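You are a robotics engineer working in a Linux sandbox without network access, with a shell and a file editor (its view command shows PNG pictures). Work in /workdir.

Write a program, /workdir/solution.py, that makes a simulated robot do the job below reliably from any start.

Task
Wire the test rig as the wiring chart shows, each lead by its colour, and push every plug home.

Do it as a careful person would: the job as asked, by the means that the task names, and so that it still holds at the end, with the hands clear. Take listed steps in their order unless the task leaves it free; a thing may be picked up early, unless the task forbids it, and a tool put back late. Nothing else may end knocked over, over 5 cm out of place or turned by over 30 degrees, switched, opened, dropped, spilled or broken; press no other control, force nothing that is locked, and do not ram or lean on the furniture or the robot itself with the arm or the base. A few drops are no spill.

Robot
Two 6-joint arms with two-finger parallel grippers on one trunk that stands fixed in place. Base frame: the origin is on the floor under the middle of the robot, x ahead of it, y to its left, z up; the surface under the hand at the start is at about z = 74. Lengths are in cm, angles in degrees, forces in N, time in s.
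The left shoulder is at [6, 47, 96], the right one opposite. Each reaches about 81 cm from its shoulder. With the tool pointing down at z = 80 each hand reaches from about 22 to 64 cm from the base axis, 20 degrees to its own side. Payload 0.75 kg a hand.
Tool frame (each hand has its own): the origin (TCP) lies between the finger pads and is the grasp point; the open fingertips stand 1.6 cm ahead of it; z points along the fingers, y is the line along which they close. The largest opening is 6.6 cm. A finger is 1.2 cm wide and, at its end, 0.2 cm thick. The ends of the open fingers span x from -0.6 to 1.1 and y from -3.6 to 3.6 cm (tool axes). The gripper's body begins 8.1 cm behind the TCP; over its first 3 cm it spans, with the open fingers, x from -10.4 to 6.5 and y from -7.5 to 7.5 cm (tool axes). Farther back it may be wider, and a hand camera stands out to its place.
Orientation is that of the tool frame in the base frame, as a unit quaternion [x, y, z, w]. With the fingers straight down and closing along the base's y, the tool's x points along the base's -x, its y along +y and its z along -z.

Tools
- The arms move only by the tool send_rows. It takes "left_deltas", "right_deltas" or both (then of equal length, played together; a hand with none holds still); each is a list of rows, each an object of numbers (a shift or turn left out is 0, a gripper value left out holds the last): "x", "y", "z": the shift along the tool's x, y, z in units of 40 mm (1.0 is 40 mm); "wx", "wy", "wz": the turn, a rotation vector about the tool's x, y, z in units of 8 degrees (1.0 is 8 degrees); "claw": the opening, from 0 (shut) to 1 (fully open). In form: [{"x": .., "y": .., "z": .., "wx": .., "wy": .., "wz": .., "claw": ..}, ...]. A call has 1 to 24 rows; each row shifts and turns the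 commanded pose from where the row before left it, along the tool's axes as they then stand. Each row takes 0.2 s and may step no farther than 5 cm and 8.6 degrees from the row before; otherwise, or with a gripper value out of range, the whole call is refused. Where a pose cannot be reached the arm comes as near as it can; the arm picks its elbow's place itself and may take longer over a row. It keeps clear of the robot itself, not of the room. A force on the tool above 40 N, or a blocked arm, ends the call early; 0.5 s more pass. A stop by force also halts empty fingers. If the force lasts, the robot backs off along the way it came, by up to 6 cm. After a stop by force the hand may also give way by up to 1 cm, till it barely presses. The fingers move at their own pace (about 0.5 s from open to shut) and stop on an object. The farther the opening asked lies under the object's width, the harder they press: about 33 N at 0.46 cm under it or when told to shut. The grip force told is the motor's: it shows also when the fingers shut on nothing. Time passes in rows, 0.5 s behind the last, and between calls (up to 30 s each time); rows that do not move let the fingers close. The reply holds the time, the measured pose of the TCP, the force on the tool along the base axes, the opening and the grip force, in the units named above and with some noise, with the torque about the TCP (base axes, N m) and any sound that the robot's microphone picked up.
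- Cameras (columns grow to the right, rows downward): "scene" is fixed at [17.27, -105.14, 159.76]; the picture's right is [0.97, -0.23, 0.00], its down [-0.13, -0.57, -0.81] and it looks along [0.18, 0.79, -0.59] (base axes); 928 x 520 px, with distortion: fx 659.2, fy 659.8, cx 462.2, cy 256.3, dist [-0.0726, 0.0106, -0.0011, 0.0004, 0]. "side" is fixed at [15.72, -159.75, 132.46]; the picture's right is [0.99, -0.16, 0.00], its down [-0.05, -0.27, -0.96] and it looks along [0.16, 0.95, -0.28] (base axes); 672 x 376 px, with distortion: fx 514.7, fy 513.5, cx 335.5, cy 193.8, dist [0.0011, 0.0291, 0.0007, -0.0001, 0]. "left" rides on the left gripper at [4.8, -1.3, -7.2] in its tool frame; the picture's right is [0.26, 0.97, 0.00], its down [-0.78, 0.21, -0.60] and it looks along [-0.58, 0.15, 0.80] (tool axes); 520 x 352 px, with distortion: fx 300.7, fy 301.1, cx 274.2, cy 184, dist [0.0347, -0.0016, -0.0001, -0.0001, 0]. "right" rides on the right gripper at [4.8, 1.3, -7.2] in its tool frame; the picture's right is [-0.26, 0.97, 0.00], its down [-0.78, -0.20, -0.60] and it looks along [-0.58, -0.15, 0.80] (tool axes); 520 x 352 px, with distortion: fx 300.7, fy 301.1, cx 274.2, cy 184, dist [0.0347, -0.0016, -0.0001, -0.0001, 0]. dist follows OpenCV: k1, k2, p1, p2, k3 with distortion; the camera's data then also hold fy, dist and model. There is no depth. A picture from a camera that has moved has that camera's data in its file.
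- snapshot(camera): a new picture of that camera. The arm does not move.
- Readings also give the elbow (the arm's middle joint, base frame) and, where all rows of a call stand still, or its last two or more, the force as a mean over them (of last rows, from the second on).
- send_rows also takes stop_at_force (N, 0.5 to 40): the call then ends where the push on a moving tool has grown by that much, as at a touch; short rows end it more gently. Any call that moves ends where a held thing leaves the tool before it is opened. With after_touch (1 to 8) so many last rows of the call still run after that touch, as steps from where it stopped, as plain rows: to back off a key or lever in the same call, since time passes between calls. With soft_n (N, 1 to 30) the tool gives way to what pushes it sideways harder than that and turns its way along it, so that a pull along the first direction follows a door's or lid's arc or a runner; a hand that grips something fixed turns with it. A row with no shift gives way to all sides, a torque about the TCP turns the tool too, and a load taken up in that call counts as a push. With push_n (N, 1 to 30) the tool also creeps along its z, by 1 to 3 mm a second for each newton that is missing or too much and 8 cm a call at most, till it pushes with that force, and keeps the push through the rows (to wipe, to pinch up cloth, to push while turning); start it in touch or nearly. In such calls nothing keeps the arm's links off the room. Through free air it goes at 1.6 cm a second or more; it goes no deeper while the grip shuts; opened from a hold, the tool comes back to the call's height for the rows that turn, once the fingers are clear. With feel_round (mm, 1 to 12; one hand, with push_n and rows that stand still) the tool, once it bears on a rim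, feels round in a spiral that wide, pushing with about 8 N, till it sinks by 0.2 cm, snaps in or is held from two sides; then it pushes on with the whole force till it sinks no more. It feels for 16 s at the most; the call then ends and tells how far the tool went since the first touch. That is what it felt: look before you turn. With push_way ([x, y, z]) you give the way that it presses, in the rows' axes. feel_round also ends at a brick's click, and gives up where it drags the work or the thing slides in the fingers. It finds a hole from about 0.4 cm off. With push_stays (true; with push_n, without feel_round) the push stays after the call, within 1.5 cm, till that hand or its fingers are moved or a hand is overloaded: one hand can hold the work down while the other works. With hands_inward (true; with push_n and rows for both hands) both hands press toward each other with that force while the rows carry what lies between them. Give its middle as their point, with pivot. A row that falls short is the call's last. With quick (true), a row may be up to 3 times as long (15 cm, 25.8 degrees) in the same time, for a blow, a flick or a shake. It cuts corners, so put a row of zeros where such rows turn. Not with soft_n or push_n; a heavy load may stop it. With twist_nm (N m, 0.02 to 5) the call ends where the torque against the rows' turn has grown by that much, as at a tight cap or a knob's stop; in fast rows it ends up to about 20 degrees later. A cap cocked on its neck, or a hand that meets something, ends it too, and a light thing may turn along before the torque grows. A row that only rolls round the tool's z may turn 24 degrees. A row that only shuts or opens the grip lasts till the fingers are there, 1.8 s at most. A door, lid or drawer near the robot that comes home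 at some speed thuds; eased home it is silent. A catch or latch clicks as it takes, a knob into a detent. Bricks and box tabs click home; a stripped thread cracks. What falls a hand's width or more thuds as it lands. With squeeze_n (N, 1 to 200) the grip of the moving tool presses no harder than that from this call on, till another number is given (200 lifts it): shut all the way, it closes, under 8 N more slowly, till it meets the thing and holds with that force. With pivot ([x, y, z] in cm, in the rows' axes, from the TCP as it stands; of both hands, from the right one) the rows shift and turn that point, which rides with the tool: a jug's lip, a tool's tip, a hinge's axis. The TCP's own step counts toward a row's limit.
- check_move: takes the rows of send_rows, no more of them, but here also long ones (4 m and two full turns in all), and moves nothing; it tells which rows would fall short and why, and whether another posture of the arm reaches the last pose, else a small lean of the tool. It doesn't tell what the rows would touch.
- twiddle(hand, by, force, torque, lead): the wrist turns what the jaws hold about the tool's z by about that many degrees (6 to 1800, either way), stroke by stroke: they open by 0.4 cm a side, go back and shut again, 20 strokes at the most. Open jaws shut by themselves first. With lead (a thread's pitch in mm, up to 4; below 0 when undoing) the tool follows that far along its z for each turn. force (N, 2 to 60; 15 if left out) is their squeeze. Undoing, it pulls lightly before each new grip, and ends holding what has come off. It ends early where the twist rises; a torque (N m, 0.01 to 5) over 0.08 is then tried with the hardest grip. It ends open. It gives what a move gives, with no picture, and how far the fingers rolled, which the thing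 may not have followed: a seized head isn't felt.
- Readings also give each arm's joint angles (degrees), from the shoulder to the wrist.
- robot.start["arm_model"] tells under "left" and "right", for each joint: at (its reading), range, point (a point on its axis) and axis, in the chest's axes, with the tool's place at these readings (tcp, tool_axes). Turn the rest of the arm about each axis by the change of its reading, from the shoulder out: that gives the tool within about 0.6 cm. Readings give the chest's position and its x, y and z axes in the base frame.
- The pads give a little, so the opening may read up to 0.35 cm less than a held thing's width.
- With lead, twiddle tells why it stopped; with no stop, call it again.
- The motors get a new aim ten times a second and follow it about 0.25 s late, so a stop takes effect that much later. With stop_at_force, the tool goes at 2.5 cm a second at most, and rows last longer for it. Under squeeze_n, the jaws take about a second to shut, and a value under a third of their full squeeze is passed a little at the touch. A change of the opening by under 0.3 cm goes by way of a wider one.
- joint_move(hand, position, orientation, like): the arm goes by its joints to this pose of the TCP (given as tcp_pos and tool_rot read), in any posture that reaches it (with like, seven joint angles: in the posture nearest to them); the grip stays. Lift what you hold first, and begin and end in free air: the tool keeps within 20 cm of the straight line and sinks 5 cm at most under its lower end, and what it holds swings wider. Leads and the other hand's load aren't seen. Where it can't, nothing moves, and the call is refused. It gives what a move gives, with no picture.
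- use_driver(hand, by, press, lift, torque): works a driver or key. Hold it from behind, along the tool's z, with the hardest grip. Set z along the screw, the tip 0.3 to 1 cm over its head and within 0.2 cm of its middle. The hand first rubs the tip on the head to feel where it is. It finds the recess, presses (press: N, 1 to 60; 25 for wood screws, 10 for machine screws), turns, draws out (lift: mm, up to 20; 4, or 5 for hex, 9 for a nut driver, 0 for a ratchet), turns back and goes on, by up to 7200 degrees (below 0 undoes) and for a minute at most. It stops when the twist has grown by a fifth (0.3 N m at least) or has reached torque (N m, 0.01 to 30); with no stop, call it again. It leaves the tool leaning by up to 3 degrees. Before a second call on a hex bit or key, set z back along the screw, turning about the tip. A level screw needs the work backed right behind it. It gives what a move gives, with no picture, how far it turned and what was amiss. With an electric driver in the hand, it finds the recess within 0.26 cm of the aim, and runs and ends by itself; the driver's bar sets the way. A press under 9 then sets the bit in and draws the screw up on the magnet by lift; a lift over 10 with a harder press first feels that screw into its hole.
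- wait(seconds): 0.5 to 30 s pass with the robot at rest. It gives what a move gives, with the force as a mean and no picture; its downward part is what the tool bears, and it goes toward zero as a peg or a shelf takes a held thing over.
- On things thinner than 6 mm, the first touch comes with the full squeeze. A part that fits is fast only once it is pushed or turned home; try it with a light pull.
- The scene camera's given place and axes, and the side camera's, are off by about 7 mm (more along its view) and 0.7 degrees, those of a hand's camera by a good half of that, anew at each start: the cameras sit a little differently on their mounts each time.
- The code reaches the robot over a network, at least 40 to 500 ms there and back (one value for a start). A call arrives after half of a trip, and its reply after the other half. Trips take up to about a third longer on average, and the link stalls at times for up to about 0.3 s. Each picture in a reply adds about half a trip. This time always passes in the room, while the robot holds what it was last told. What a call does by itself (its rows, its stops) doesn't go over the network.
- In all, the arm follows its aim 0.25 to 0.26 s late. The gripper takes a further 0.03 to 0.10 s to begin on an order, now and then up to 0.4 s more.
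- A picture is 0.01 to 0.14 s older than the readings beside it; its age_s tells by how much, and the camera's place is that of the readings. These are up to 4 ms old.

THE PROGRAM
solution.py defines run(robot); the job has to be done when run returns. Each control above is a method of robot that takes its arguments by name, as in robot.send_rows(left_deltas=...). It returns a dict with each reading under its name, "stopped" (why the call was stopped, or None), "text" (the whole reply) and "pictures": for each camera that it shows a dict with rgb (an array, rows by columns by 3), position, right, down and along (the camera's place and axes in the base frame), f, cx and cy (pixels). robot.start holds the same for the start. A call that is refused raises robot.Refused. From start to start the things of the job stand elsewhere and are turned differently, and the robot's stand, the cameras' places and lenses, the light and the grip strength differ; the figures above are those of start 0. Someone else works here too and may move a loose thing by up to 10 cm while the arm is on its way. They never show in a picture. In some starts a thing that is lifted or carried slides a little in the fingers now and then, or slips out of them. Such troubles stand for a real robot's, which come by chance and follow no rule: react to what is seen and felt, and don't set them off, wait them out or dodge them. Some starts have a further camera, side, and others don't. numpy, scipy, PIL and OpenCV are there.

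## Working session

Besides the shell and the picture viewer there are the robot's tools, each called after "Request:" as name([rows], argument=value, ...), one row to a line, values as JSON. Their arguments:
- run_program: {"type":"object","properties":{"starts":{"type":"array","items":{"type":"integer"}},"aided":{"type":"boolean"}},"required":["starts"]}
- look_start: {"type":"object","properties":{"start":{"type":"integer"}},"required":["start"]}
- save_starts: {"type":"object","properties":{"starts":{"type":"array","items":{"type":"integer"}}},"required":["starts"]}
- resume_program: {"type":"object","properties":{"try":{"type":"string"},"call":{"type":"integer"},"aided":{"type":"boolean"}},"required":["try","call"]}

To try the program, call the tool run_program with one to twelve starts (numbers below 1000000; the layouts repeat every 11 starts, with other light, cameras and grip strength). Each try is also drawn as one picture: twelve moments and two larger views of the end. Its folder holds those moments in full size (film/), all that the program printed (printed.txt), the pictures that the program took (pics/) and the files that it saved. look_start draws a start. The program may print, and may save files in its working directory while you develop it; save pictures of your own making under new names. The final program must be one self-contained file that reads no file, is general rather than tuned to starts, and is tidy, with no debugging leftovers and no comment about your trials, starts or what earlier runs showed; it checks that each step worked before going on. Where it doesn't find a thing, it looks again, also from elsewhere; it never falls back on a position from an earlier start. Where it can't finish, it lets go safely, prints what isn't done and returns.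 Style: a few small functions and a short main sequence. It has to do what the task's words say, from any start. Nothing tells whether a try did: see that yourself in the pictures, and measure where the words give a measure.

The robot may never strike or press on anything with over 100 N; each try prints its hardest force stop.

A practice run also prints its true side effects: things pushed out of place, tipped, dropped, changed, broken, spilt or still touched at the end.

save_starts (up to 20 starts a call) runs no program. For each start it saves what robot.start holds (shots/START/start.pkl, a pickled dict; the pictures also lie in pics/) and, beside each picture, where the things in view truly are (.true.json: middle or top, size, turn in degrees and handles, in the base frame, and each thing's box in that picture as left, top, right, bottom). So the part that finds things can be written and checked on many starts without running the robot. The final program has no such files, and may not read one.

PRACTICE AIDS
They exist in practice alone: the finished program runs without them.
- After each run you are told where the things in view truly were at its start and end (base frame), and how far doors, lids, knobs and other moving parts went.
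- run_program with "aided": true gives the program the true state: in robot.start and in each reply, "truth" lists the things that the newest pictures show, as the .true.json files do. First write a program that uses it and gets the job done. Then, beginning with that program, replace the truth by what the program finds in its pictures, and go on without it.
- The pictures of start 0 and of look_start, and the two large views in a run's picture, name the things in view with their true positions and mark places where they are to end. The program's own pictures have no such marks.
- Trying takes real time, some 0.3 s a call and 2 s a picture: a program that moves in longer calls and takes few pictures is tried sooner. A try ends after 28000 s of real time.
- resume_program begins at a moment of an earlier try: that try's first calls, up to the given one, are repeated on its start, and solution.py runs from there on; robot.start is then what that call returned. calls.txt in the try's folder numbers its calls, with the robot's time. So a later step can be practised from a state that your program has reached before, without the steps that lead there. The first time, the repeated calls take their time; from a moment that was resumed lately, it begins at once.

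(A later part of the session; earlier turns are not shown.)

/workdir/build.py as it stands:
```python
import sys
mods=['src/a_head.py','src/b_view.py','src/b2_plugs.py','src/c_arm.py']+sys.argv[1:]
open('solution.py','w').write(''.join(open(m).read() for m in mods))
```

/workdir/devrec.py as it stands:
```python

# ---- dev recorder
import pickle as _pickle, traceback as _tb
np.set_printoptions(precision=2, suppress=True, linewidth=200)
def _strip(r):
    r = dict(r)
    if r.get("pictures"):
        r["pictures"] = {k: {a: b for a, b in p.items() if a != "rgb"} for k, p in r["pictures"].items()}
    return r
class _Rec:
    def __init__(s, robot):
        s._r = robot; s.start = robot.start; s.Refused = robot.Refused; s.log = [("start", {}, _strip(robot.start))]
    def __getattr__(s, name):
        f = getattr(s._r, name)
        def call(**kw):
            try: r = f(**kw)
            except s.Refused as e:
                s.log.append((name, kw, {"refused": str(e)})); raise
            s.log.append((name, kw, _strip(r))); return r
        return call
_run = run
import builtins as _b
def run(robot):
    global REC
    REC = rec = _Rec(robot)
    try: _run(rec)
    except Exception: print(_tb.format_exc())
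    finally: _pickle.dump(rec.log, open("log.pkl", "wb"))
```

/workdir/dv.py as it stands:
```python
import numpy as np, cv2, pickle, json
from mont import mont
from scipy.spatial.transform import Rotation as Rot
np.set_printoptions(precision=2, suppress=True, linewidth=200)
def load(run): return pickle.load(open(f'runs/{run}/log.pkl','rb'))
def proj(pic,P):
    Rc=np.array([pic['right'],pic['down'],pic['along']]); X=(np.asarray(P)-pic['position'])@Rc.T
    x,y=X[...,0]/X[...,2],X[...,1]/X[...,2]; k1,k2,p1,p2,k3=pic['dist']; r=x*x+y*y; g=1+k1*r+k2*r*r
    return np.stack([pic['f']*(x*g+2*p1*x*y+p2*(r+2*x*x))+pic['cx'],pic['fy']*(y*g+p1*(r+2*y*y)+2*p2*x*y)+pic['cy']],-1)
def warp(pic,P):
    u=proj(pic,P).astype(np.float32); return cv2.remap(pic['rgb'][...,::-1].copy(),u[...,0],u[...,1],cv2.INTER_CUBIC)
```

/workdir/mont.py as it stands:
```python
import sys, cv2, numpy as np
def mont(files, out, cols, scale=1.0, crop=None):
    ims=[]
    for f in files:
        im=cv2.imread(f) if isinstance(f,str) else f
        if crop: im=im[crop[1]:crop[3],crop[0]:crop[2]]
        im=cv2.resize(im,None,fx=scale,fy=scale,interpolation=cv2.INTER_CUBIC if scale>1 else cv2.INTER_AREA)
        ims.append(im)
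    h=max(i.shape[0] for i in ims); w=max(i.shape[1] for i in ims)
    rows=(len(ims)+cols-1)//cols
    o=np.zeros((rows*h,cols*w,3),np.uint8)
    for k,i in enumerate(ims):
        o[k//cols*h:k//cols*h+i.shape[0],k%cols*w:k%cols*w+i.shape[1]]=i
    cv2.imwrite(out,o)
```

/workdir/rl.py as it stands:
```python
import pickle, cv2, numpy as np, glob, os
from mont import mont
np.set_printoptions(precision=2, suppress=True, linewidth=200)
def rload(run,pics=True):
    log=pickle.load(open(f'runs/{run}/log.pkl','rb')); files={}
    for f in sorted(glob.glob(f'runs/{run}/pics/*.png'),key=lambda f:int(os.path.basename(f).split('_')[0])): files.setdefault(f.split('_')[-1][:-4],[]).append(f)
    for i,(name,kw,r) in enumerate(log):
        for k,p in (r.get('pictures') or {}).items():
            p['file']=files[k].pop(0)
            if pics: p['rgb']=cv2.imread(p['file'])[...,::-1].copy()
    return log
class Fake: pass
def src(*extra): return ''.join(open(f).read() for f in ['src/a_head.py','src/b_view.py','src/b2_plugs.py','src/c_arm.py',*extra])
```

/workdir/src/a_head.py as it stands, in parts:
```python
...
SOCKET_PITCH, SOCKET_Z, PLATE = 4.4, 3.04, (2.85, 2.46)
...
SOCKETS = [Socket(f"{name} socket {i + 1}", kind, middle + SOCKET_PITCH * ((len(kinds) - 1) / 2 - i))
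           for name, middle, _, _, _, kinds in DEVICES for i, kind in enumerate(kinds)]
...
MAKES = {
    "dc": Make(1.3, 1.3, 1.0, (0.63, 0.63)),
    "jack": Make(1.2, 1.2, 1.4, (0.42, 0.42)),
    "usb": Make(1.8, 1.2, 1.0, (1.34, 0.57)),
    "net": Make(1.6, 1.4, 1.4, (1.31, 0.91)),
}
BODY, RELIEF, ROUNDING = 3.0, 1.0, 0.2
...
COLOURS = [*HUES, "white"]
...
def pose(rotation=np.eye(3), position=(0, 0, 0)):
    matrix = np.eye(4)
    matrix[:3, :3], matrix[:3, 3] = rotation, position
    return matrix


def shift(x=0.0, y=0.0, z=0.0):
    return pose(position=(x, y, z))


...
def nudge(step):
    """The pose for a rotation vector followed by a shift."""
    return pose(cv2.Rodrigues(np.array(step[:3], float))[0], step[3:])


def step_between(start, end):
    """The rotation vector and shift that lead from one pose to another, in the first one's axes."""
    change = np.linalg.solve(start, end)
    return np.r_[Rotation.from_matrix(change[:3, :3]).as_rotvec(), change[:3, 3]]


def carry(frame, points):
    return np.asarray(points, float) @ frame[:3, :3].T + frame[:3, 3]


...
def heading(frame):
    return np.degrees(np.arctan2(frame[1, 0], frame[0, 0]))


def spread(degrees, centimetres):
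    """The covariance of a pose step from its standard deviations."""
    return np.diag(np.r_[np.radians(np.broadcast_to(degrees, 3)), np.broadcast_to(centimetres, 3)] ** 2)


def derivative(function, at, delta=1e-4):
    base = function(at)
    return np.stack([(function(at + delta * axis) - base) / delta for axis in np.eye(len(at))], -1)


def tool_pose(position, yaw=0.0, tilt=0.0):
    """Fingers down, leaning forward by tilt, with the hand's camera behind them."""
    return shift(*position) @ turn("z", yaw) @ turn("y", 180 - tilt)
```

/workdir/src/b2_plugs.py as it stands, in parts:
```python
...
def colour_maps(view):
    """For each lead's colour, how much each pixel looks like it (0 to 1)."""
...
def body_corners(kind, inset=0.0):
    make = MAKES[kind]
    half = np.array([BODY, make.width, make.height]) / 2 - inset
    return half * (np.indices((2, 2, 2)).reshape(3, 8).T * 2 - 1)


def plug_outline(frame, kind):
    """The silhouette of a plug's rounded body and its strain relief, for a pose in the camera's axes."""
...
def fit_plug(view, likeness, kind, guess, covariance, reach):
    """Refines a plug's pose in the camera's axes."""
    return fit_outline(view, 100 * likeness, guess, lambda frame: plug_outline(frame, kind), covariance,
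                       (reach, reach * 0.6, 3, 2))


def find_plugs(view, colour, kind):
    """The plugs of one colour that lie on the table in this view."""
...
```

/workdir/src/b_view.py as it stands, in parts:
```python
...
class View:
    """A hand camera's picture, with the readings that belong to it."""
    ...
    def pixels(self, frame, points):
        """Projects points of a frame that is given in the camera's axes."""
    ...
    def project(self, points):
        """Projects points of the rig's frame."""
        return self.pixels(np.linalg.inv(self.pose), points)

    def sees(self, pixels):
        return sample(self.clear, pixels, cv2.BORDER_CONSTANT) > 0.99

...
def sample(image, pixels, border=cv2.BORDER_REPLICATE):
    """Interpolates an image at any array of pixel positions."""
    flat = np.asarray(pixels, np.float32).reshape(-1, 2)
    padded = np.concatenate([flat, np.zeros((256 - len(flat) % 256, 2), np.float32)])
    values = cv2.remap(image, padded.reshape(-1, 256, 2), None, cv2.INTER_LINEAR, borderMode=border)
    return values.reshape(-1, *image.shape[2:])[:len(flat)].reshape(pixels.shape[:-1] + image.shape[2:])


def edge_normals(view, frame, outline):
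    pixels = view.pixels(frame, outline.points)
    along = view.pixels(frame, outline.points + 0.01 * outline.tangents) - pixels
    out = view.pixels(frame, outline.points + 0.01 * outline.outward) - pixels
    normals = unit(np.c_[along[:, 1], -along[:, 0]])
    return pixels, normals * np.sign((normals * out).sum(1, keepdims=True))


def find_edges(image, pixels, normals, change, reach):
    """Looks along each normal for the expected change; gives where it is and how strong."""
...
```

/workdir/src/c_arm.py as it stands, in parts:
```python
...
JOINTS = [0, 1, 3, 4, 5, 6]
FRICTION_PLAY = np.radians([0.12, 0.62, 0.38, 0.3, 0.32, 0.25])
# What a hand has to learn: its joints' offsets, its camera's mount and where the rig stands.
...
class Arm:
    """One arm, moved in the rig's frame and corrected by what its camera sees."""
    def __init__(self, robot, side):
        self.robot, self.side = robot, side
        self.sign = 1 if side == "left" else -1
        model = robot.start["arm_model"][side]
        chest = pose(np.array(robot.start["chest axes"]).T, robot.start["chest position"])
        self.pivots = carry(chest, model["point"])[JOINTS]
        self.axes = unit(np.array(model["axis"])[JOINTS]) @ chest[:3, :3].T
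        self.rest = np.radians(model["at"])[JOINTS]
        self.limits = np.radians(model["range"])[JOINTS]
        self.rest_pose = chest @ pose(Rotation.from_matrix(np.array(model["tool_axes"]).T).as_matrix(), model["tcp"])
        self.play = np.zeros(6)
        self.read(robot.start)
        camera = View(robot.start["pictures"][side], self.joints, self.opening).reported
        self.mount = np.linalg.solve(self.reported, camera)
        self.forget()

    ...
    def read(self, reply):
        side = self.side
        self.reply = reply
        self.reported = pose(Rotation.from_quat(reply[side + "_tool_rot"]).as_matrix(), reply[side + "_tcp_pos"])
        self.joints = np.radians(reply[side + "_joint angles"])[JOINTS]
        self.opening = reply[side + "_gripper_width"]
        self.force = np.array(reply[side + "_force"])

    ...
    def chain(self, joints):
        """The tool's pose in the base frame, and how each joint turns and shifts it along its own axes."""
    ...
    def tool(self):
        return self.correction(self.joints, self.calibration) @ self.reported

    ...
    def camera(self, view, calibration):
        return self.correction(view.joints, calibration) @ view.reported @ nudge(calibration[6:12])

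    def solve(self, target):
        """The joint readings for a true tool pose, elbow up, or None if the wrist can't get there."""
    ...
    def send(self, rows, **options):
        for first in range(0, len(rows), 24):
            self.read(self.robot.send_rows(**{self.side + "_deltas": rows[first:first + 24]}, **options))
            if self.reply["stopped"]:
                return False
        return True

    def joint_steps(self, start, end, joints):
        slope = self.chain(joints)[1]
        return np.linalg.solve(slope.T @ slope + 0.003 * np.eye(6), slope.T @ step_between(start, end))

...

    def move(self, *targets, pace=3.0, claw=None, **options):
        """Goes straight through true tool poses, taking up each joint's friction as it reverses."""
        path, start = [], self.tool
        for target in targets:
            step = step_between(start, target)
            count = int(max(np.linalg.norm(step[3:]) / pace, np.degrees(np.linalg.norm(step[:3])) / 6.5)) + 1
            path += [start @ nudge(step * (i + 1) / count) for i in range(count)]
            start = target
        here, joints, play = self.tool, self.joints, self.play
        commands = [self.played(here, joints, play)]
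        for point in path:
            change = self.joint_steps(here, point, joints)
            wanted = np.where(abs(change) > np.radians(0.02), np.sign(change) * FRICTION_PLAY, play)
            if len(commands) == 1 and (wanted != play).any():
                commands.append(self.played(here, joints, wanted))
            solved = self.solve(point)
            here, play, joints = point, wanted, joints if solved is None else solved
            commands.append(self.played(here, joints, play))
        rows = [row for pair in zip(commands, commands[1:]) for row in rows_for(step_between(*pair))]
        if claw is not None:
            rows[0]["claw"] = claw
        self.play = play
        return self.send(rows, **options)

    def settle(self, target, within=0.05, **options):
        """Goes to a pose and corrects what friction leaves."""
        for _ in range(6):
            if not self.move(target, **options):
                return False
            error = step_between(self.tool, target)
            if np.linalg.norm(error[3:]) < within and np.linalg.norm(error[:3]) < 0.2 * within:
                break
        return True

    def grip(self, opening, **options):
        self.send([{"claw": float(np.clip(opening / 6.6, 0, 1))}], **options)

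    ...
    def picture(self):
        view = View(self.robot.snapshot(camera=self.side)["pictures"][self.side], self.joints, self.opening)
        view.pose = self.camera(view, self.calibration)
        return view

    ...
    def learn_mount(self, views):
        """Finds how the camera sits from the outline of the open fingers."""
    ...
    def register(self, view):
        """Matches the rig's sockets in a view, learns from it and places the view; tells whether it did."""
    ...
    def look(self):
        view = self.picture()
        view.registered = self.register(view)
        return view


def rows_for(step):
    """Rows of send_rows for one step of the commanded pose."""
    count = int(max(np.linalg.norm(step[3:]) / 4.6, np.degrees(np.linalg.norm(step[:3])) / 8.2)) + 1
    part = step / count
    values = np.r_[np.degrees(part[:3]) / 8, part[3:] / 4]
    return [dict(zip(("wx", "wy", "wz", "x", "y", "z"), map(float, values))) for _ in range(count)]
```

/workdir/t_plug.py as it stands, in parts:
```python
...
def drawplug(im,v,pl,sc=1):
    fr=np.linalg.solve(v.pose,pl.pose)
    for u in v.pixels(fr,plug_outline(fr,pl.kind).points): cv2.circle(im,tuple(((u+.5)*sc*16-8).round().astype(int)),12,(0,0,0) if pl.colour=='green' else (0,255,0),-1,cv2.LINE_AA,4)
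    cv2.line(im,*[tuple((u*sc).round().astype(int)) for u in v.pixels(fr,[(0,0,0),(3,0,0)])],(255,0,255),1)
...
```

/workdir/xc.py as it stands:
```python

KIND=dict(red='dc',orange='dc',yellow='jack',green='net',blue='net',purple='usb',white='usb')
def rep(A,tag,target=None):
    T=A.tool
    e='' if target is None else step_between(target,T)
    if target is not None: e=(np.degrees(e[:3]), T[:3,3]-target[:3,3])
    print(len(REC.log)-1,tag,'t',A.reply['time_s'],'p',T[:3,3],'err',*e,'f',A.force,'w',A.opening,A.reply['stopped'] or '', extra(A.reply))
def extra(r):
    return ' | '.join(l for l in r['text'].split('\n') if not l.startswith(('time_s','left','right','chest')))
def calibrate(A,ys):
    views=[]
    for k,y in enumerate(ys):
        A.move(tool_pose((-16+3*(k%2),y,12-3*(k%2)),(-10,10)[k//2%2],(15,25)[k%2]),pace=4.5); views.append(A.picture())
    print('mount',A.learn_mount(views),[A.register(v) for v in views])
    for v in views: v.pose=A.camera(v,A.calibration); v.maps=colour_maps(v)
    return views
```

```bash
cd /workdir && python - <<'EOF'
import re
s=open('src/c_arm.py').read()
a=s.index('    def joint_steps(self'); b=s.index('    def grip(self')
s=s[:a]+'''    def move(self, *targets, pace=3.0, claw=None, **options):
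        """Goes straight through true tool poses, taking up each joint's friction as it reverses."""
        path, start = [], self.tool
        for target in targets:
            step = step_between(start, target)
            count = int(max(np.linalg.norm(step[3:]) / pace, np.degrees(np.linalg.norm(step[:3])) / 6.5)) + 1
            path += [start @ nudge(step * (i + 1) / count) for i in range(count)]
            start = target
        joints, aims = self.solve(self.tool), [self.aim]
        for point in path:
            wanted = self.solve(point)
            lead = np.where(abs(wanted - joints) > np.radians(0.04), np.sign(wanted - joints) * FRICTION_PLAY,
                            aims[-1] - joints)
            if len(aims) == 1 and abs(joints + lead - self.aim).max() > np.radians(0.3):
                aims.append(joints + lead)
            joints = wanted
            aims.append(joints + lead)
        commands = [self.chain(aim)[0] for aim in aims]
        rows = [row for pair in zip(commands, commands[1:]) for row in rows_for(step_between(*pair))]
        if claw is not None:
            rows[0]["claw"] = claw
        self.aim = aims[-1]
        return self.send(rows, **options)

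    def settle(self, target, within=0.1, **options):
        """Goes to a pose and corrects what friction leaves."""
        for _ in range(4):
            if not self.move(target, **options):
                return False
            error = step_between(self.tool, target)
            if np.linalg.norm(error[3:]) < within and np.linalg.norm(error[:3]) < 0.2 * within:
                break
        return True

'''+s[b:]
s=s.replace('''        self.play = np.zeros(6)
''','')
s=s.replace('''        self.read(robot.start)
        camera''','''        self.read(robot.start)
        self.aim = self.joints
        camera''')
s=s.replace('''        for first in range(0, len(rows), 24):
            self.read(self.robot.send_rows(**{self.side + "_deltas": rows[first:first + 24]}, **options))
            if self.reply["stopped"]:
                return False
        return True
''','''        for first in range(0, len(rows), 24):
            self.read(self.robot.send_rows(**{self.side + "_deltas": rows[first:first + 24]}, **options))
            if self.reply["stopped"]:
                break
        joints = self.solve(self.tool)
        self.aim = joints + np.clip(self.aim - joints, -FRICTION_PLAY, FRICTION_PLAY)
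        return not self.reply["stopped"]
''')
s=s.replace("[0.12, 0.62, 0.38, 0.3, 0.32, 0.25]","[0.17, 0.85, 0.52, 0.2, 0.26, 0.25]")
open('src/c_arm.py','w').write(s)
EOF
cat > x3.py <<'EOF'
def pick(A,p,tilt):
    def grasp(P,up=0): return shift(z=up)@tool_pose(carry(P,(-.5,0,0))*[1,1,0]+[0,0,1.65*np.cos(np.radians(tilt))+.8*np.sin(np.radians(tilt))+.15],heading(P),tilt)
    A.move(grasp(p.pose,3),claw=1); rep(A,'hover',grasp(p.pose,3))
    v=A.look(); v.maps=colour_maps(v)
    ps=find_plugs(v,p.colour,p.kind); p=min(ps,key=lambda q:np.linalg.norm(q.pose[:3,3]-p.pose[:3,3])); print(p.pose[:3,3],heading(p.pose),p.quality)
    A.grip(MAKES[p.kind].width+1)
    G=grasp(p.pose)
    A.move(grasp(p.pose,1.5)); rep(A,'above',grasp(p.pose,1.5))
    A.move(grasp(p.pose,.6)); rep(A,'above',grasp(p.pose,.6))
    A.move(G,pace=1); rep(A,'down',G)
    A.grip(0); rep(A,'grip',G); A.picture()
    hold=np.linalg.solve(A.tool,p.pose); hold[1,3]=0
    A.move(grasp(p.pose,5)); rep(A,'lift',grasp(p.pose,5)); A.picture()
    return hold
def insert(A,hold,s,off=(0,0)):
    nose=MAKES[s.kind].nose
    def at(gap,up=0): return shift(-gap-BODY/2,s.y+off[0],SOCKET_Z+up+off[1])@np.linalg.inv(hold)
    A.move(at(4.5,2)); rep(A,'pre',at(4.5,2)); A.look(); print(A.last)
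    for g in (2.2,1.2,.6,.25): A.move(at(nose+g),pace=1); rep(A,'front',at(nose+g))
    A.picture()
    way=A.tool[:3,:3].T@[1,0,0]
    A.send([{'x':0}]*4,push_n=15,feel_round=4,push_way=[float(w) for w in way]); rep(A,'feel',at(0)); A.picture()
    A.grip(MAKES[s.kind].width+1); rep(A,'open',at(0)); A.picture()
    A.move(at(.5,5)); A.grip(6.6); A.look()
def run(robot):
    L,R=Arm(robot,'left'),Arm(robot,'right')
    R.move(tool_pose((-24,-38,24)),pace=4.5)
    A=L
    views=calibrate(A,[15,22,30,37])
    plugs=[p for v in views for p in find_plugs(v,'red','dc')]
    p=max(plugs,key=lambda p:p.pose[1,3]*(p.quality>.5))
    insert(A,pick(A,p,13),SOCKETS[1])
    plugs=[p for v in views for p in find_plugs(v,'orange','dc')]
    p=max(plugs,key=lambda p:p.pose[1,3]*(p.quality>.5))
    A.move(shift(z=5)@A.tool)
    insert(A,pick(A,p,13),SOCKETS[0],(.2,.2))
    robot.snapshot(camera='scene')
EOF
python build.py xc.py x3.py devrec.py
```

```text
(no output)
```

Request:
run_program(starts=[0])

```text
start 0: the program ran to its end; ended at 60 s after 59 calls; force stops 0; side effects: none; picture: runs/007_start0/film.png
truly, at the start (base frame, cm): red lead middle [36.0, 39.3, 74.3]; red plug middle [48.0, 42.7, 74.6], turned -89.0 degrees; red plug middle [48.2, 36.5, 74.6], turned -89.0 degrees; orange lead middle [35.6, 17.8, 74.7]; orange plug middle [47.8, 17.9, 74.6], turned -101.0 degrees; orange plug middle [46.6, 11.8, 74.6], turned -101.0 degrees; blue lead middle [26.2, 18.0, 74.2]; blue plug middle [36.3, 25.8, 74.7], turned -67.0 degrees; blue plug middle [38.7, 20.1, 74.7], turned -67.0 degrees; white lead middle [34.0, -6.0, 74.3]; white plug middle [46.5, -5.1, 74.6], turned -100.0 degrees; white plug middle [45.4, -11.2, 74.6], turned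 -100.0 degrees; purple lead middle [39.1, 7.8, 74.3]; purple plug middle [51.6, 6.4, 74.6], turned -111.0 degrees; purple plug middle [49.4, 0.6, 74.6], turned -111.0 degrees; green lead middle [36.4, -37.9, 74.3]
truly, at the end (base frame, cm): red lead middle [39.5, 37.4, 74.9]; red plug middle [53.8, 37.3, 77.2], turned -89.0 degrees; red plug middle [48.4, 36.3, 74.6], turned -75.0 degrees; orange lead middle [40.6, 28.9, 75.6]; orange plug middle [53.8, 41.7, 77.2], turned -90.0 degrees; orange plug middle [46.4, 12.4, 74.7], turned -130.0 degrees; blue lead middle [26.7, 18.4, 74.2]; blue plug middle [36.3, 25.8, 74.7], turned -68.0 degrees; blue plug middle [39.5, 21.1, 74.7], turned -70.0 degrees; white lead middle [34.0, -6.0, 74.3]; white plug middle [46.5, -5.1, 74.6], turned -100.0 degrees; white plug middle [45.4, -11.2, 74.6], turned -100.0 degrees; purple lead middle [39.1, 7.8, 74.3]; purple plug middle [51.6, 6.4, 74.6], turned -111.0 degrees; purple plug middle [49.4, 0.6, 74.6], turned -111.0 degrees; green lead middle [36.4, -37.9, 74.3]
 
25 front t 25.8 p [-2.87 35.82  4.27] err [0.25 0.01 0.14] [0.07 0.04 0.04] f [-2.6  0.  -7.7] w 1.18  
27 feel t 29.0 p [-1.98 35.79  4.29] err [-0.62  1.68  0.08] [-0.29  0.01  0.06] f [ 2.8 -1.   5. ] w 1.18 stopped in row 4 (left hand): it sank and bears again, or is held from two sides; the commanded pose is now the measured one the left tool went since the first touch: [0.68, 0.0, 0.02] | heard: snap | stopped in row 4 (left hand): it sank and bears again, or is held from two sides; the commanded pose is now the measured one
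29 open t 30.2 p [-1.92 35.75  4.29] err [-0.59  1.56  0.08] [-0.23 -0.03  0.06] f [ 4.1 -0.7  0.5] w 2.28  
35 hover t 37.6 p [-8.23 16.47  4.88] err [-0.42  0.16  0.55] [-0.07  0.1  -0.06] f [-5.1  4.3  1.9] w 6.6  
[-7.7  16.29  0.64] -10.027456471481184 0.86
38 above t 40.1 p [-8.34 16.58  3.35] err [-0.19  0.02 -0.33] [-0.15  0.21 -0.09] f [ 0.7 -0.4  2.3] w 2.33  
39 above t 41.2 p [-8.25 16.36  2.36] err [ 0.11  0.05 -0.09] [-0.05 -0.01 -0.17] f [-2.8  2.3  3.1] w 2.33  
40 down t 42.2 p [-8.3  16.35  1.71] err [0.06 0.42 0.06] [-0.11 -0.03 -0.23] f [-5.7  3.5  2.2] w 2.33  
41 grip t 43.3 p [-8.17 16.34  1.74] err [-0.    0.06 -0.27] [ 0.02 -0.04 -0.2 ] f [-4.6  4.1  2.3] w 1.22  
43 lift t 44.8 p [-8.07 16.47  6.67] err [-0.49  0.06 -0.32] [ 0.13  0.09 -0.27] f [ 0.   0.4 -5.1] w 1.22  
45 pre t 47.4 p [-6.51 40.07  6.41] err [ 1.24  0.05 -0.15] [-0.02 -0.28  0.08] f [ 7.4 -0.5 -4. ] w 1.22  
(np.float64(1.481320406362362), 52, np.float64(0.896551724137931))
47 front t 49.1 p [-5.07 40.14  4.3 ] err [ 0.55 -0.35  0.23] [ 0.13 -0.21 -0.03] f [-4.9  1.3  3. ] w 1.22  
48 front t 49.9 p [-4.07 40.56  4.22] err [-0.3  -0.19 -0.19] [ 0.13  0.21 -0.11] f [-7.   0.8  0.5] w 1.22  
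49 front t 50.9 p [-3.54 40.44  4.25] err [-0.36  0.05 -0.11] [ 0.06  0.09 -0.09] f [-7.  0.  2.] w 1.22  
50 front t 52.0 p [-3.2  40.39  4.23] err [-0.23  0.07 -0.02] [ 0.04  0.04 -0.1 ] f [-6.7 -0.1  1.4] w 1.22  
52 feel t 55.7 p [-2.12 40.15  4.18] err [-0.26  2.26  0.18] [-0.12 -0.2  -0.15] f [ 1.6 -0.6  4.2] w 1.21 stopped in row 4 (left hand): it sank and bears again, or is held from two sides; the commanded pose is now the measured one the left tool went since the first touch: [0.61, 0.0, 0.07] | heard: snap | stopped in row 4 (left hand): it sank and bears again, or is held from two sides; the commanded pose is now the measured one
54 open t 57.0 p [-2.01 40.19  4.21] err [-0.36  1.91  0.08] [-0.01 -0.16 -0.12] f [ 0.2  0.3 -0.2] w 2.29
```

```bash
cd /workdir && cat runs/007_start0/printed.txt; cat > mm.py <<'EOF'
import sys,glob,cv2,os
from mont import mont
run,cam,a,b=sys.argv[1:5]; sc=float(sys.argv[5]) if len(sys.argv)>5 else .75
fs=sorted(glob.glob(f'runs/{run}/pics/*_{cam}.png'),key=lambda f:int(os.path.basename(f).split('_')[0]))[int(a):int(b)]
ims=[]
for f in fs:
    im=cv2.imread(f)
    if not f.endswith(('scene.png','side.png')): im=im[::-1,::-1].copy()
    cv2.putText(im,os.path.basename(f)[:-4],(5,18),0,.6,(0,255,255),2); ims.append(im)
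mont(ims,'v/a.png',min(len(ims),int(1600/sc/ims[0].shape[1])),sc)
EOF
python mm.py 007_start0 left 5 21
```

```text
mount True [True, True, True, True]
10 hover t 11.4 p [-8.16 41.17  4.75] err [-0.25  0.24  0.46] [-0.15  0.04 -0.19] f [-6.1  0.7  2. ] w 6.61  
[-7.51 41.12  0.64] 0.4562780412756363 0.82
13 above t 14.6 p [-8.09 41.06  3.23] err [0.1  0.28 0.2 ] [-0.08 -0.06 -0.21] f [ 1.5 -0.9  2.8] w 2.31  
14 above t 15.7 p [-8.27 41.14  2.24] err [0.31 0.54 0.12] [-0.26  0.02 -0.3 ] f [ 0.5 -0.5  2.4] w 2.31  
15 down t 16.8 p [-7.9  41.24  1.79] err [-0.1   0.38 -0.41] [ 0.11  0.12 -0.15] f [-5.9  1.5  3.2] w 2.31  
16 grip t 17.8 p [-7.69 41.22  1.83] err [-0.33 -0.35 -0.5 ] [ 0.32  0.1  -0.11] f [-1.7  1.   2.5] w 1.18  
18 lift t 19.3 p [-7.85 41.12  6.89] err [-0.05 -0.56  0.24] [ 0.16 -0.   -0.05] f [-0.9  0.  -6.1] w 1.18  
20 pre t 20.7 p [-6.33 35.71  5.94] err [-0.13  0.61  0.43] [-0.15 -0.07 -0.29] f [-5.8  1.4  1.6] w 1.18  
(np.float64(3.0607065109953004), 49, np.float64(0.9245283018867925))
22 front t 22.4 p [-5.07 35.73  3.96] err [ 0.05  0.32 -0.08] [-0.18 -0.06 -0.27] f [-4.7  0.1  2.8] w 1.18  
23 front t 23.6 p [-3.85 35.77  3.94] err [-0.18  0.76 -0.14] [ 0.04 -0.02 -0.29] f [-6.7  0.6  0.3] w 1.18  
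24 front t 24.7 p [-3.16 35.72  3.96] err [ 0.11  0.12 -0.05] [ 0.13 -0.07 -0.27] f [-6.2  0.8  2.2] w 1.18  
25 front t 25.8 p [-2.87 35.82  4.27] err [0.25 0.01 0.14] [0.07 0.04 0.04] f [-2.6  0.  -7.7] w 1.18  
27 feel t 29.0 p [-1.98 35.79  4.29] err [-0.62  1.68  0.08] [-0.29  0.01  0.06] f [ 2.8 -1.   5. ] w 1.18 stopped in row 4 (left hand): it sank and bears again, or is held from two sides; the commanded pose is now the measured one the left tool went since the first touch: [0.68, 0.0, 0.02] | heard: snap | stopped in row 4 (left hand): it sank and bears again, or is held from two sides; the commanded pose is now the measured one
29 open t 30.2 p [-1.92 35.75  4.29] err [-0.59  1.56  0.08] [-0.23 -0.03  0.06] f [ 4.1 -0.7  0.5] w 2.28  
35 hover t 37.6 p [-8.23 16.47  4.88] err [-0.42  0.16  0.55] [-0.07  0.1  -0.06] f [-5.1  4.3  1.9] w 6.6  
[-7.7  16.29  0.64] -10.027456471481184 0.86
38 above t 40.1 p [-8.34 16.58  3.35] err [-0.19  0.02 -0.33] [-0.15  0.21 -0.09] f [ 0.7 -0.4  2.3] w 2.33  
39 above t 41.2 p [-8.25 16.36  2.36] err [ 0.11  0.05 -0.09] [-0.05 -0.01 -0.17] f [-2.8  2.3  3.1] w 2.33  
40 down t 42.2 p [-8.3  16.35  1.71] err [0.06 0.42 0.06] [-0.11 -0.03 -0.23] f [-5.7  3.5  2.2] w 2.33  
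41 grip t 43.3 p [-8.17 16.34  1.74] err [-0.    0.06 -0.27] [ 0.02 -0.04 -0.2 ] f [-4.6  4.1  2.3] w 1.22  
43 lift t 44.8 p [-8.07 16.47  6.67] err [-0.49  0.06 -0.32] [ 0.13  0.09 -0.27] f [ 0.   0.4 -5.1] w 1.22  
45 pre t 47.4 p [-6.51 40.07  6.41] err [ 1.24  0.05 -0.15] [-0.02 -0.28  0.08] f [ 7.4 -0.5 -4. ] w 1.22  
(np.float64(1.481320406362362), 52, np.float64(0.896551724137931))
47 front t 49.1 p [-5.07 40.14  4.3 ] err [ 0.55 -0.35  0.23] [ 0.13 -0.21 -0.03] f [-4.9  1.3  3. ] w 1.22  
48 front t 49.9 p [-4.07 40.56  4.22] err [-0.3  -0.19 -0.19] [ 0.13  0.21 -0.11] f [-7.   0.8  0.5] w 1.22  
49 front t 50.9 p [-3.54 40.44  4.25] err [-0.36  0.05 -0.11] [ 0.06  0.09 -0.09] f [-7.  0.  2.] w 1.22  
50 front t 52.0 p [-3.2  40.39  4.23] err [-0.23  0.07 -0.02] [ 0.04  0.04 -0.1 ] f [-6.7 -0.1  1.4] w 1.22  
52 feel t 55.7 p [-2.12 40.15  4.18] err [-0.26  2.26  0.18] [-0.12 -0.2  -0.15] f [ 1.6 -0.6  4.2] w 1.21 stopped in row 4 (left hand): it sank and bears again, or is held from two sides; the commanded pose is now the measured one the left tool went since the first touch: [0.61, 0.0, 0.07] | heard: snap | stopped in row 4 (left hand): it sank and bears again, or is held from two sides; the commanded pose is now the measured one
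54 open t 57.0 p [-2.01 40.19  4.21] err [-0.36  1.91  0.08] [-0.01 -0.16 -0.12] f [ 0.2  0.3 -0.2] w 2.29  
```

View /workdir/v/a.png

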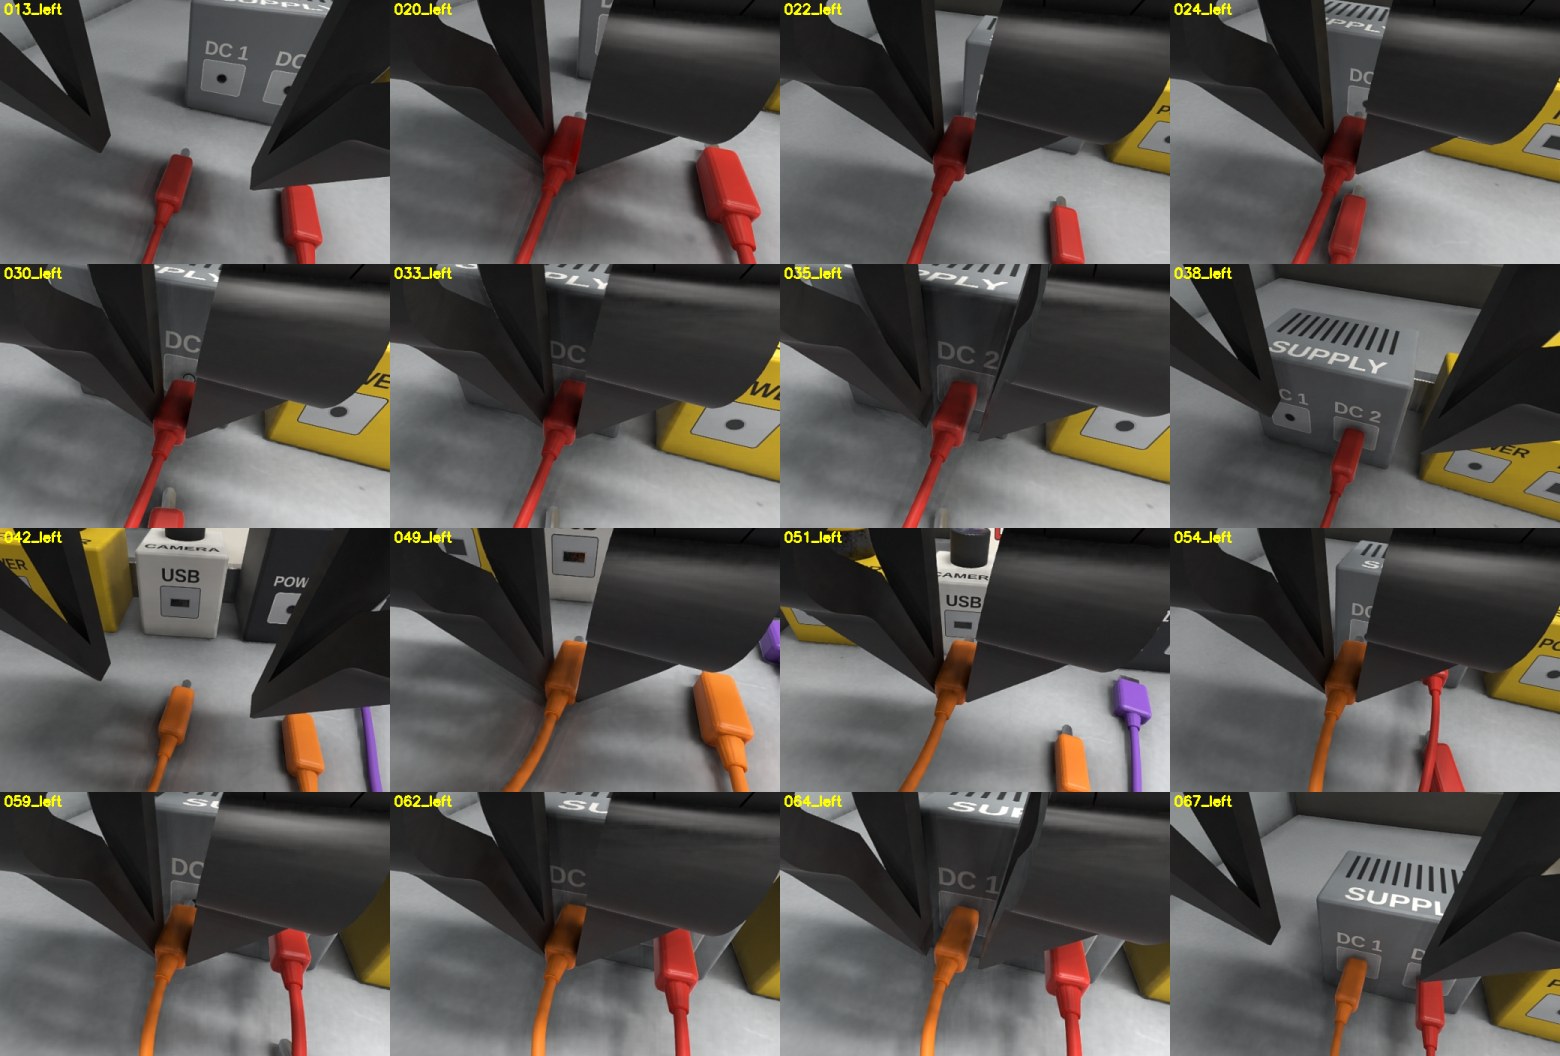

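```bash
cd /workdir
cat > t_crop.py <<'EOF'
from t_plug import *
rows={c:[] for c in COLOURS}
for s in (0,1,2,7,9):
    L=load(f'004_start{s}'); rb=Fake(); rb.start=L[0][1]
    for side in ('left','right'):
        A=Arm(rb,side); rs=[r for t,r in L if t==(side,'rig')]; rs=rs[4:]+rs[:4]; vs=[]
        for r in rs: A.read(r); vs.append(View(r['pictures'][side],A.joints,A.opening))
        A.learn_mount(vs[:4]); good=[A.register(v) for v in vs]
        for v,g in zip(vs,good):
            if not g: continue
            v.pose=A.camera(v,A.calibration); v.maps=colour_maps(v)
            for c in COLOURS:
                for pl in find_plugs(v,c,KIND[c]): rows[c].append((np.linalg.norm(v.pose[:3,3]-pl.pose[:3,3]),pl))
import pickle
pickle.dump({c:[(d,pl.pose,pl.quality,pl.view.picture,pl.view.pose,pl.view.clear.astype(np.uint8)) for d,pl in sorted(r,key=lambda x:x[0])[:30]] for c,r in rows.items()},open('plugs.pkl','wb'))
ims=[]
for c in ('blue','green','purple','white','yellow'):
    for d,pl in sorted(rows[c],key=lambda x:x[0])[:12:2]:
        v=pl.view; u=v.project(pl.pose[:3,3]); sc=3*d/13
        im=cv2.resize(v.picture['rgb'][...,::-1],None,fx=sc,fy=sc,interpolation=cv2.INTER_CUBIC); drawplug(im,v,pl,sc)
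        ims.append(cv2.getRectSubPix(im,(260,260),tuple(map(float,u*sc)))[::-1,::-1])
mont(ims,'v/a.png',6)
EOF
python t_crop.py
```

```text
(no output)
```

View /workdir/v/a.png

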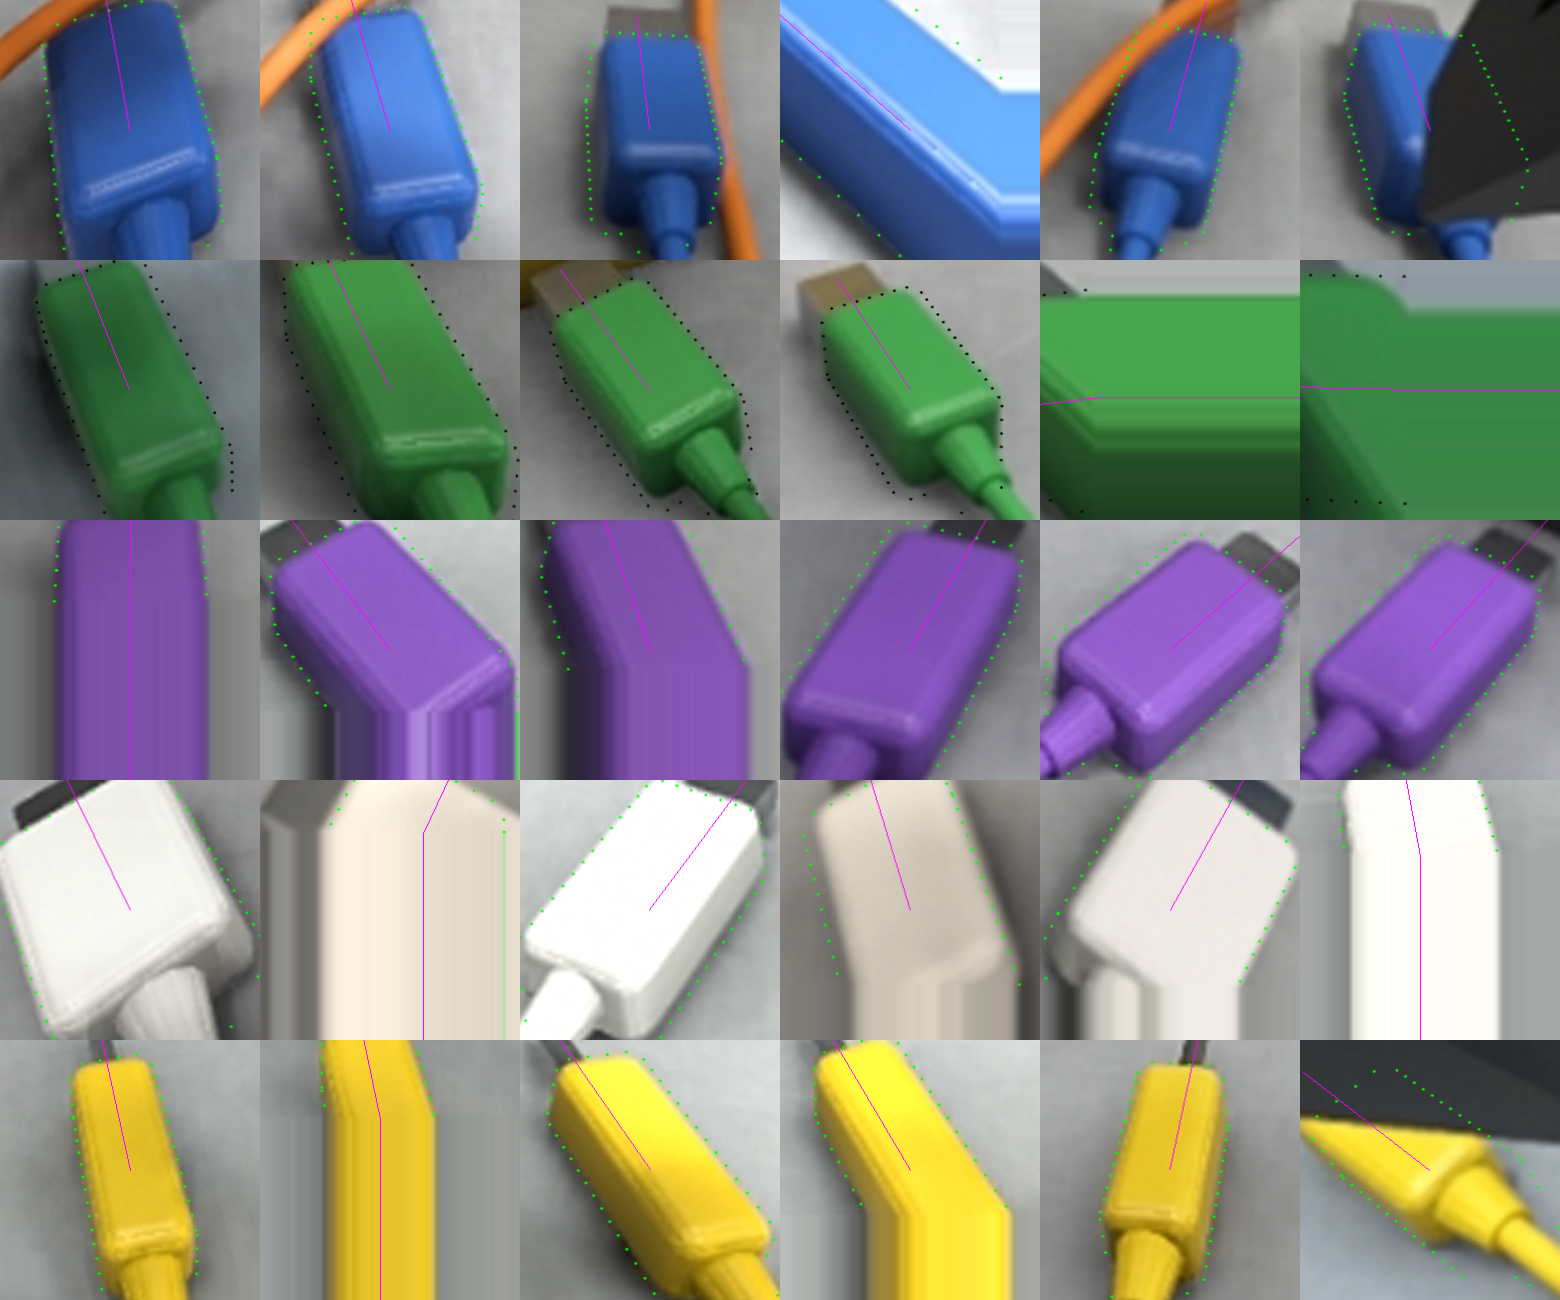

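```bash
cd /workdir && cat > t_dims.py <<'EOF'
from t_plug import *
import pickle
from scipy.optimize import least_squares
D=pickle.load(open('plugs.pkl','rb'))
for c in COLOURS:
    kind=KIND[c]; items=[]
    for d,P,q,pic,vp,clear in D[c]:
        v=View(pic,None,6.6); v.pose=vp; v.clear=clear.astype(np.float32)
        if v.sees(v.project(carry(P,body_corners(kind)))).all() and abs(heading(P))<60:
            items.append([v,colour_maps(v)[c] if c!='white' else np.log(v.rgb.mean(2)+20),P])
    items=items[:12]; m0=MAKES[kind]; dims=np.array([3.0,m0.width,m0.height,0.2])
    def setd(x):
        global BODY,ROUNDING
        BODY,ROUNDING=x[0],x[3]; MAKES[kind]=m0._replace(width=x[1],height=x[2])
    for it in range(8):
        setd(dims); N=np.diag([1,1,1,300.])*3; g=N@(dims-[3,m0.width,m0.height,.2]); sh=[]
        for e in items:
            v,im,P=e; P=P.copy(); P[2,3]=dims[2]/2
            f=fit_plug(v,im,kind,np.linalg.solve(v.pose,P),spread((.5,.5,10),(.5,.5,.02)),5); e[2]=v.pose@f.pose; sh.append(f.share)
            o=plug_outline(f.pose,kind); px,n=edge_normals(v,f.pose,o); found,st=find_edges(100*im,px,n,o.change,4)
            body=o.points[:,0]>-BODY/2-.05
            def res(x):
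                sc=np.array(x[:3])/dims[:3]; pts=o.points*sc+[0,0,(x[2]-dims[2])/2]
                return ((v.pixels(f.pose@nudge([0,0,x[3],x[4],x[5],0]),pts)-found)*n).sum(1)
            x=np.r_[dims[:3],0,0,0]; J=derivative(res,x); r=res(x); w=body*(st>4)/(1+(r/1.5)**2)**2
            H=J.T@(J*w[:,None]); b=J.T@(w*r); K=H[:3,3:]@np.linalg.inv(H[3:,3:]); N[:3,:3]+=H[:3,:3]-K@H[3:,:3]; g[:3]+=b[:3]-K@b[3:]
        dims=dims-np.linalg.solve(N,g)
    print(c,len(items),dims,np.array(sh)); MAKES[kind]=m0; BODY=3; ROUNDING=.2
EOF
python t_dims.py
```

```text
red 12 [3.08 1.25 1.27 0.2 ] [0.96 1.   0.98 0.98 1.   0.98 0.98 1.   0.94 0.98 0.98 1.  ]
orange 12 [2.55 1.26 1.27 0.2 ] [0.96 0.96 1.   0.96 1.   1.   0.96 1.   0.98 0.98 1.   0.33]
yellow 12 [2.74 1.18 1.13 0.2 ] [1.   0.96 1.   1.   1.   0.89 1.   1.   1.   1.   1.   1.  ]
green 12 [2.73 1.52 1.28 0.2 ] [0.74 0.92 0.89 0.94 0.92 1.   1.   0.86 0.86 0.98 0.98 0.86]
blue 12 [2.87 1.53 1.34 0.2 ] [0.73 0.9  0.6  0.96 0.76 1.   0.72 0.86 0.98 1.   0.72 0.62]
purple 12 [2.62 1.73 1.11 0.2 ] [0.96 0.98 1.   1.   1.   0.98 0.98 0.96 0.98 0.96 1.   0.98]
white 12 [2.71 1.7  1.14 0.2 ] [0.82 0.94 0.72 0.82 0.86 0.82 0.94 0.86 0.78 0.85 0.85 0.71]
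```

```bash
cd /workdir && cat > x4.py <<'EOF'
import pickle
def run(robot):
    L,R=Arm(robot,'left'),Arm(robot,'right'); out=[]
    R.move(tool_pose((-24,-38,24)),pace=4.5)
    for A,ys,cs in ((L,[15,22,30,37],('red','blue','purple')),(R,[-12,-18,-28,-37],('yellow','green','white'))):
        views=calibrate(A,ys)
        for c in cs:
            plugs=[p for v in views for p in find_plugs(v,c,KIND[c])]
            if not plugs: print('no',c); continue
            p=max(plugs,key=lambda p:p.quality-.03*p.pose[0,3]); print(c,p.pose[:3,3],heading(p.pose))
            for yaw in (-90,0,90):
                T=tool_pose(p.pose[:3,3]+[0,0,5],heading(p.pose)+yaw,0)@shift(x=-2.5)
                if A.solve(T) is None: continue
                A.move(shift(z=6)@T,T,pace=4); A.send([{'x':0}]*4); v=A.look(); out.append((c,yaw,p.pose,v.picture,v.pose)); A.move(shift(z=6)@T,pace=4)
        A.move(tool_pose((-24,38*A.sign,24)),pace=4.5)
    pickle.dump(out,open('side.pkl','wb'))
EOF
python build.py xc.py x4.py devrec.py
```

```text
(no output)
```

Request:
run_program(starts=[0])

```text
start 0: the program ran to its end; ended at 143 s after 83 calls; force stops 0; side effects: none; picture: runs/008_start0/film.png
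truly, at the start (base frame, cm): red lead middle [36.0, 39.3, 74.3]; red plug middle [48.0, 42.7, 74.6], turned -89.0 degrees; red plug middle [48.2, 36.5, 74.6], turned -89.0 degrees; orange lead middle [35.6, 17.8, 74.7]; orange plug middle [47.8, 17.9, 74.6], turned -101.0 degrees; orange plug middle [46.6, 11.8, 74.6], turned -101.0 degrees; blue lead middle [26.2, 18.0, 74.2]; blue plug middle [36.3, 25.8, 74.7], turned -67.0 degrees; blue plug middle [38.7, 20.1, 74.7], turned -67.0 degrees; white lead middle [34.0, -6.0, 74.3]; white plug middle [46.5, -5.1, 74.6], turned -100.0 degrees; white plug middle [45.4, -11.2, 74.6], turned -100.0 degrees; purple lead middle [39.1, 7.8, 74.3]; purple plug middle [51.6, 6.4, 74.6], turned -111.0 degrees; purple plug middle [49.4, 0.6, 74.6], turned -111.0 degrees; green lead middle [36.4, -37.9, 74.3]
truly, at the end (base frame, cm): red lead middle [36.0, 39.3, 74.3]; red plug middle [48.0, 42.7, 74.6], turned -89.0 degrees; red plug middle [48.2, 36.5, 74.6], turned -89.0 degrees; orange lead middle [35.6, 17.8, 74.7]; orange plug middle [47.8, 17.9, 74.6], turned -101.0 degrees; orange plug middle [46.6, 11.8, 74.6], turned -101.0 degrees; blue lead middle [26.2, 18.0, 74.2]; blue plug middle [36.3, 25.8, 74.7], turned -67.0 degrees; blue plug middle [38.7, 20.1, 74.7], turned -67.0 degrees; white lead middle [34.0, -6.0, 74.3]; white plug middle [46.5, -5.1, 74.6], turned -100.0 degrees; white plug middle [45.4, -11.2, 74.6], turned -100.0 degrees; purple lead middle [39.1, 7.8, 74.3]; purple plug middle [51.6, 6.4, 74.6], turned -111.0 degrees; purple plug middle [49.4, 0.6, 74.6], turned -111.0 degrees; green lead middle [36.4, -37.9, 74.3]
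mount True [True, True, True, True]
red [-7.3  34.93  0.64] 1.9482900330688255
blue [-16.86  18.39   0.7 ] 23.51103072013767
no purple
mount True [True, True, True, True]
yellow [ -5.5  -21.27   0.6 ] -26.03429192254562
green [ -6.97 -36.61   0.7 ] -3.895168207786461
white [-10.23 -12.87   0.6 ] -6.145958454028812
```

```bash
cd /workdir && cat runs/008_start0/printed.txt; cat > t_side.py <<'EOF'
from t_plug import *
import pickle
ims=[]
for c,yaw,P,pic,vp in pickle.load(open('runs/008_start0/side.pkl','rb')):
    if yaw==0: continue
    v=View(pic,None,6.6); v.pose=vp; m=colour_maps(v)[c]; k=KIND[c]
    f=fit_plug(v,m,k,np.linalg.solve(vp,P),spread((.5,.5,10),(.5,.5,.02)),10); P=vp@f.pose
    x,y=np.meshgrid(np.arange(-3.2,3.8,1/72),np.arange(1.8,-1.8,-1/72))
    im=sample(pic['rgb'][...,::-1].astype(np.float32),v.project(carry(P,np.dstack([x,y,0*x])))).astype(np.uint8)
    for t in np.arange(-3,3.6,.5): cv2.line(im,(int((t+3.2)*72),0),(int((t+3.2)*72),20 if t%1==0 else 10),(0,255,255))
    for t in (-1.5,1.5): cv2.line(im,(int((t+3.2)*72),0),(int((t+3.2)*72),300),(0,255,255))
    cv2.putText(im,str(np.linalg.solve(P,vp)[:3,3]),(0,250),0,.5,(0,0,0))
    ims.append(im)
mont(ims,'v/a.png',3)
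EOF
python t_side.py
```

```text
mount True [True, True, True, True]
red [-7.3  34.93  0.64] 1.9482900330688255
blue [-16.86  18.39   0.7 ] 23.51103072013767
no purple
mount True [True, True, True, True]
yellow [ -5.5  -21.27   0.6 ] -26.03429192254562
green [ -6.97 -36.61   0.7 ] -3.895168207786461
white [-10.23 -12.87   0.6 ] -6.145958454028812
```

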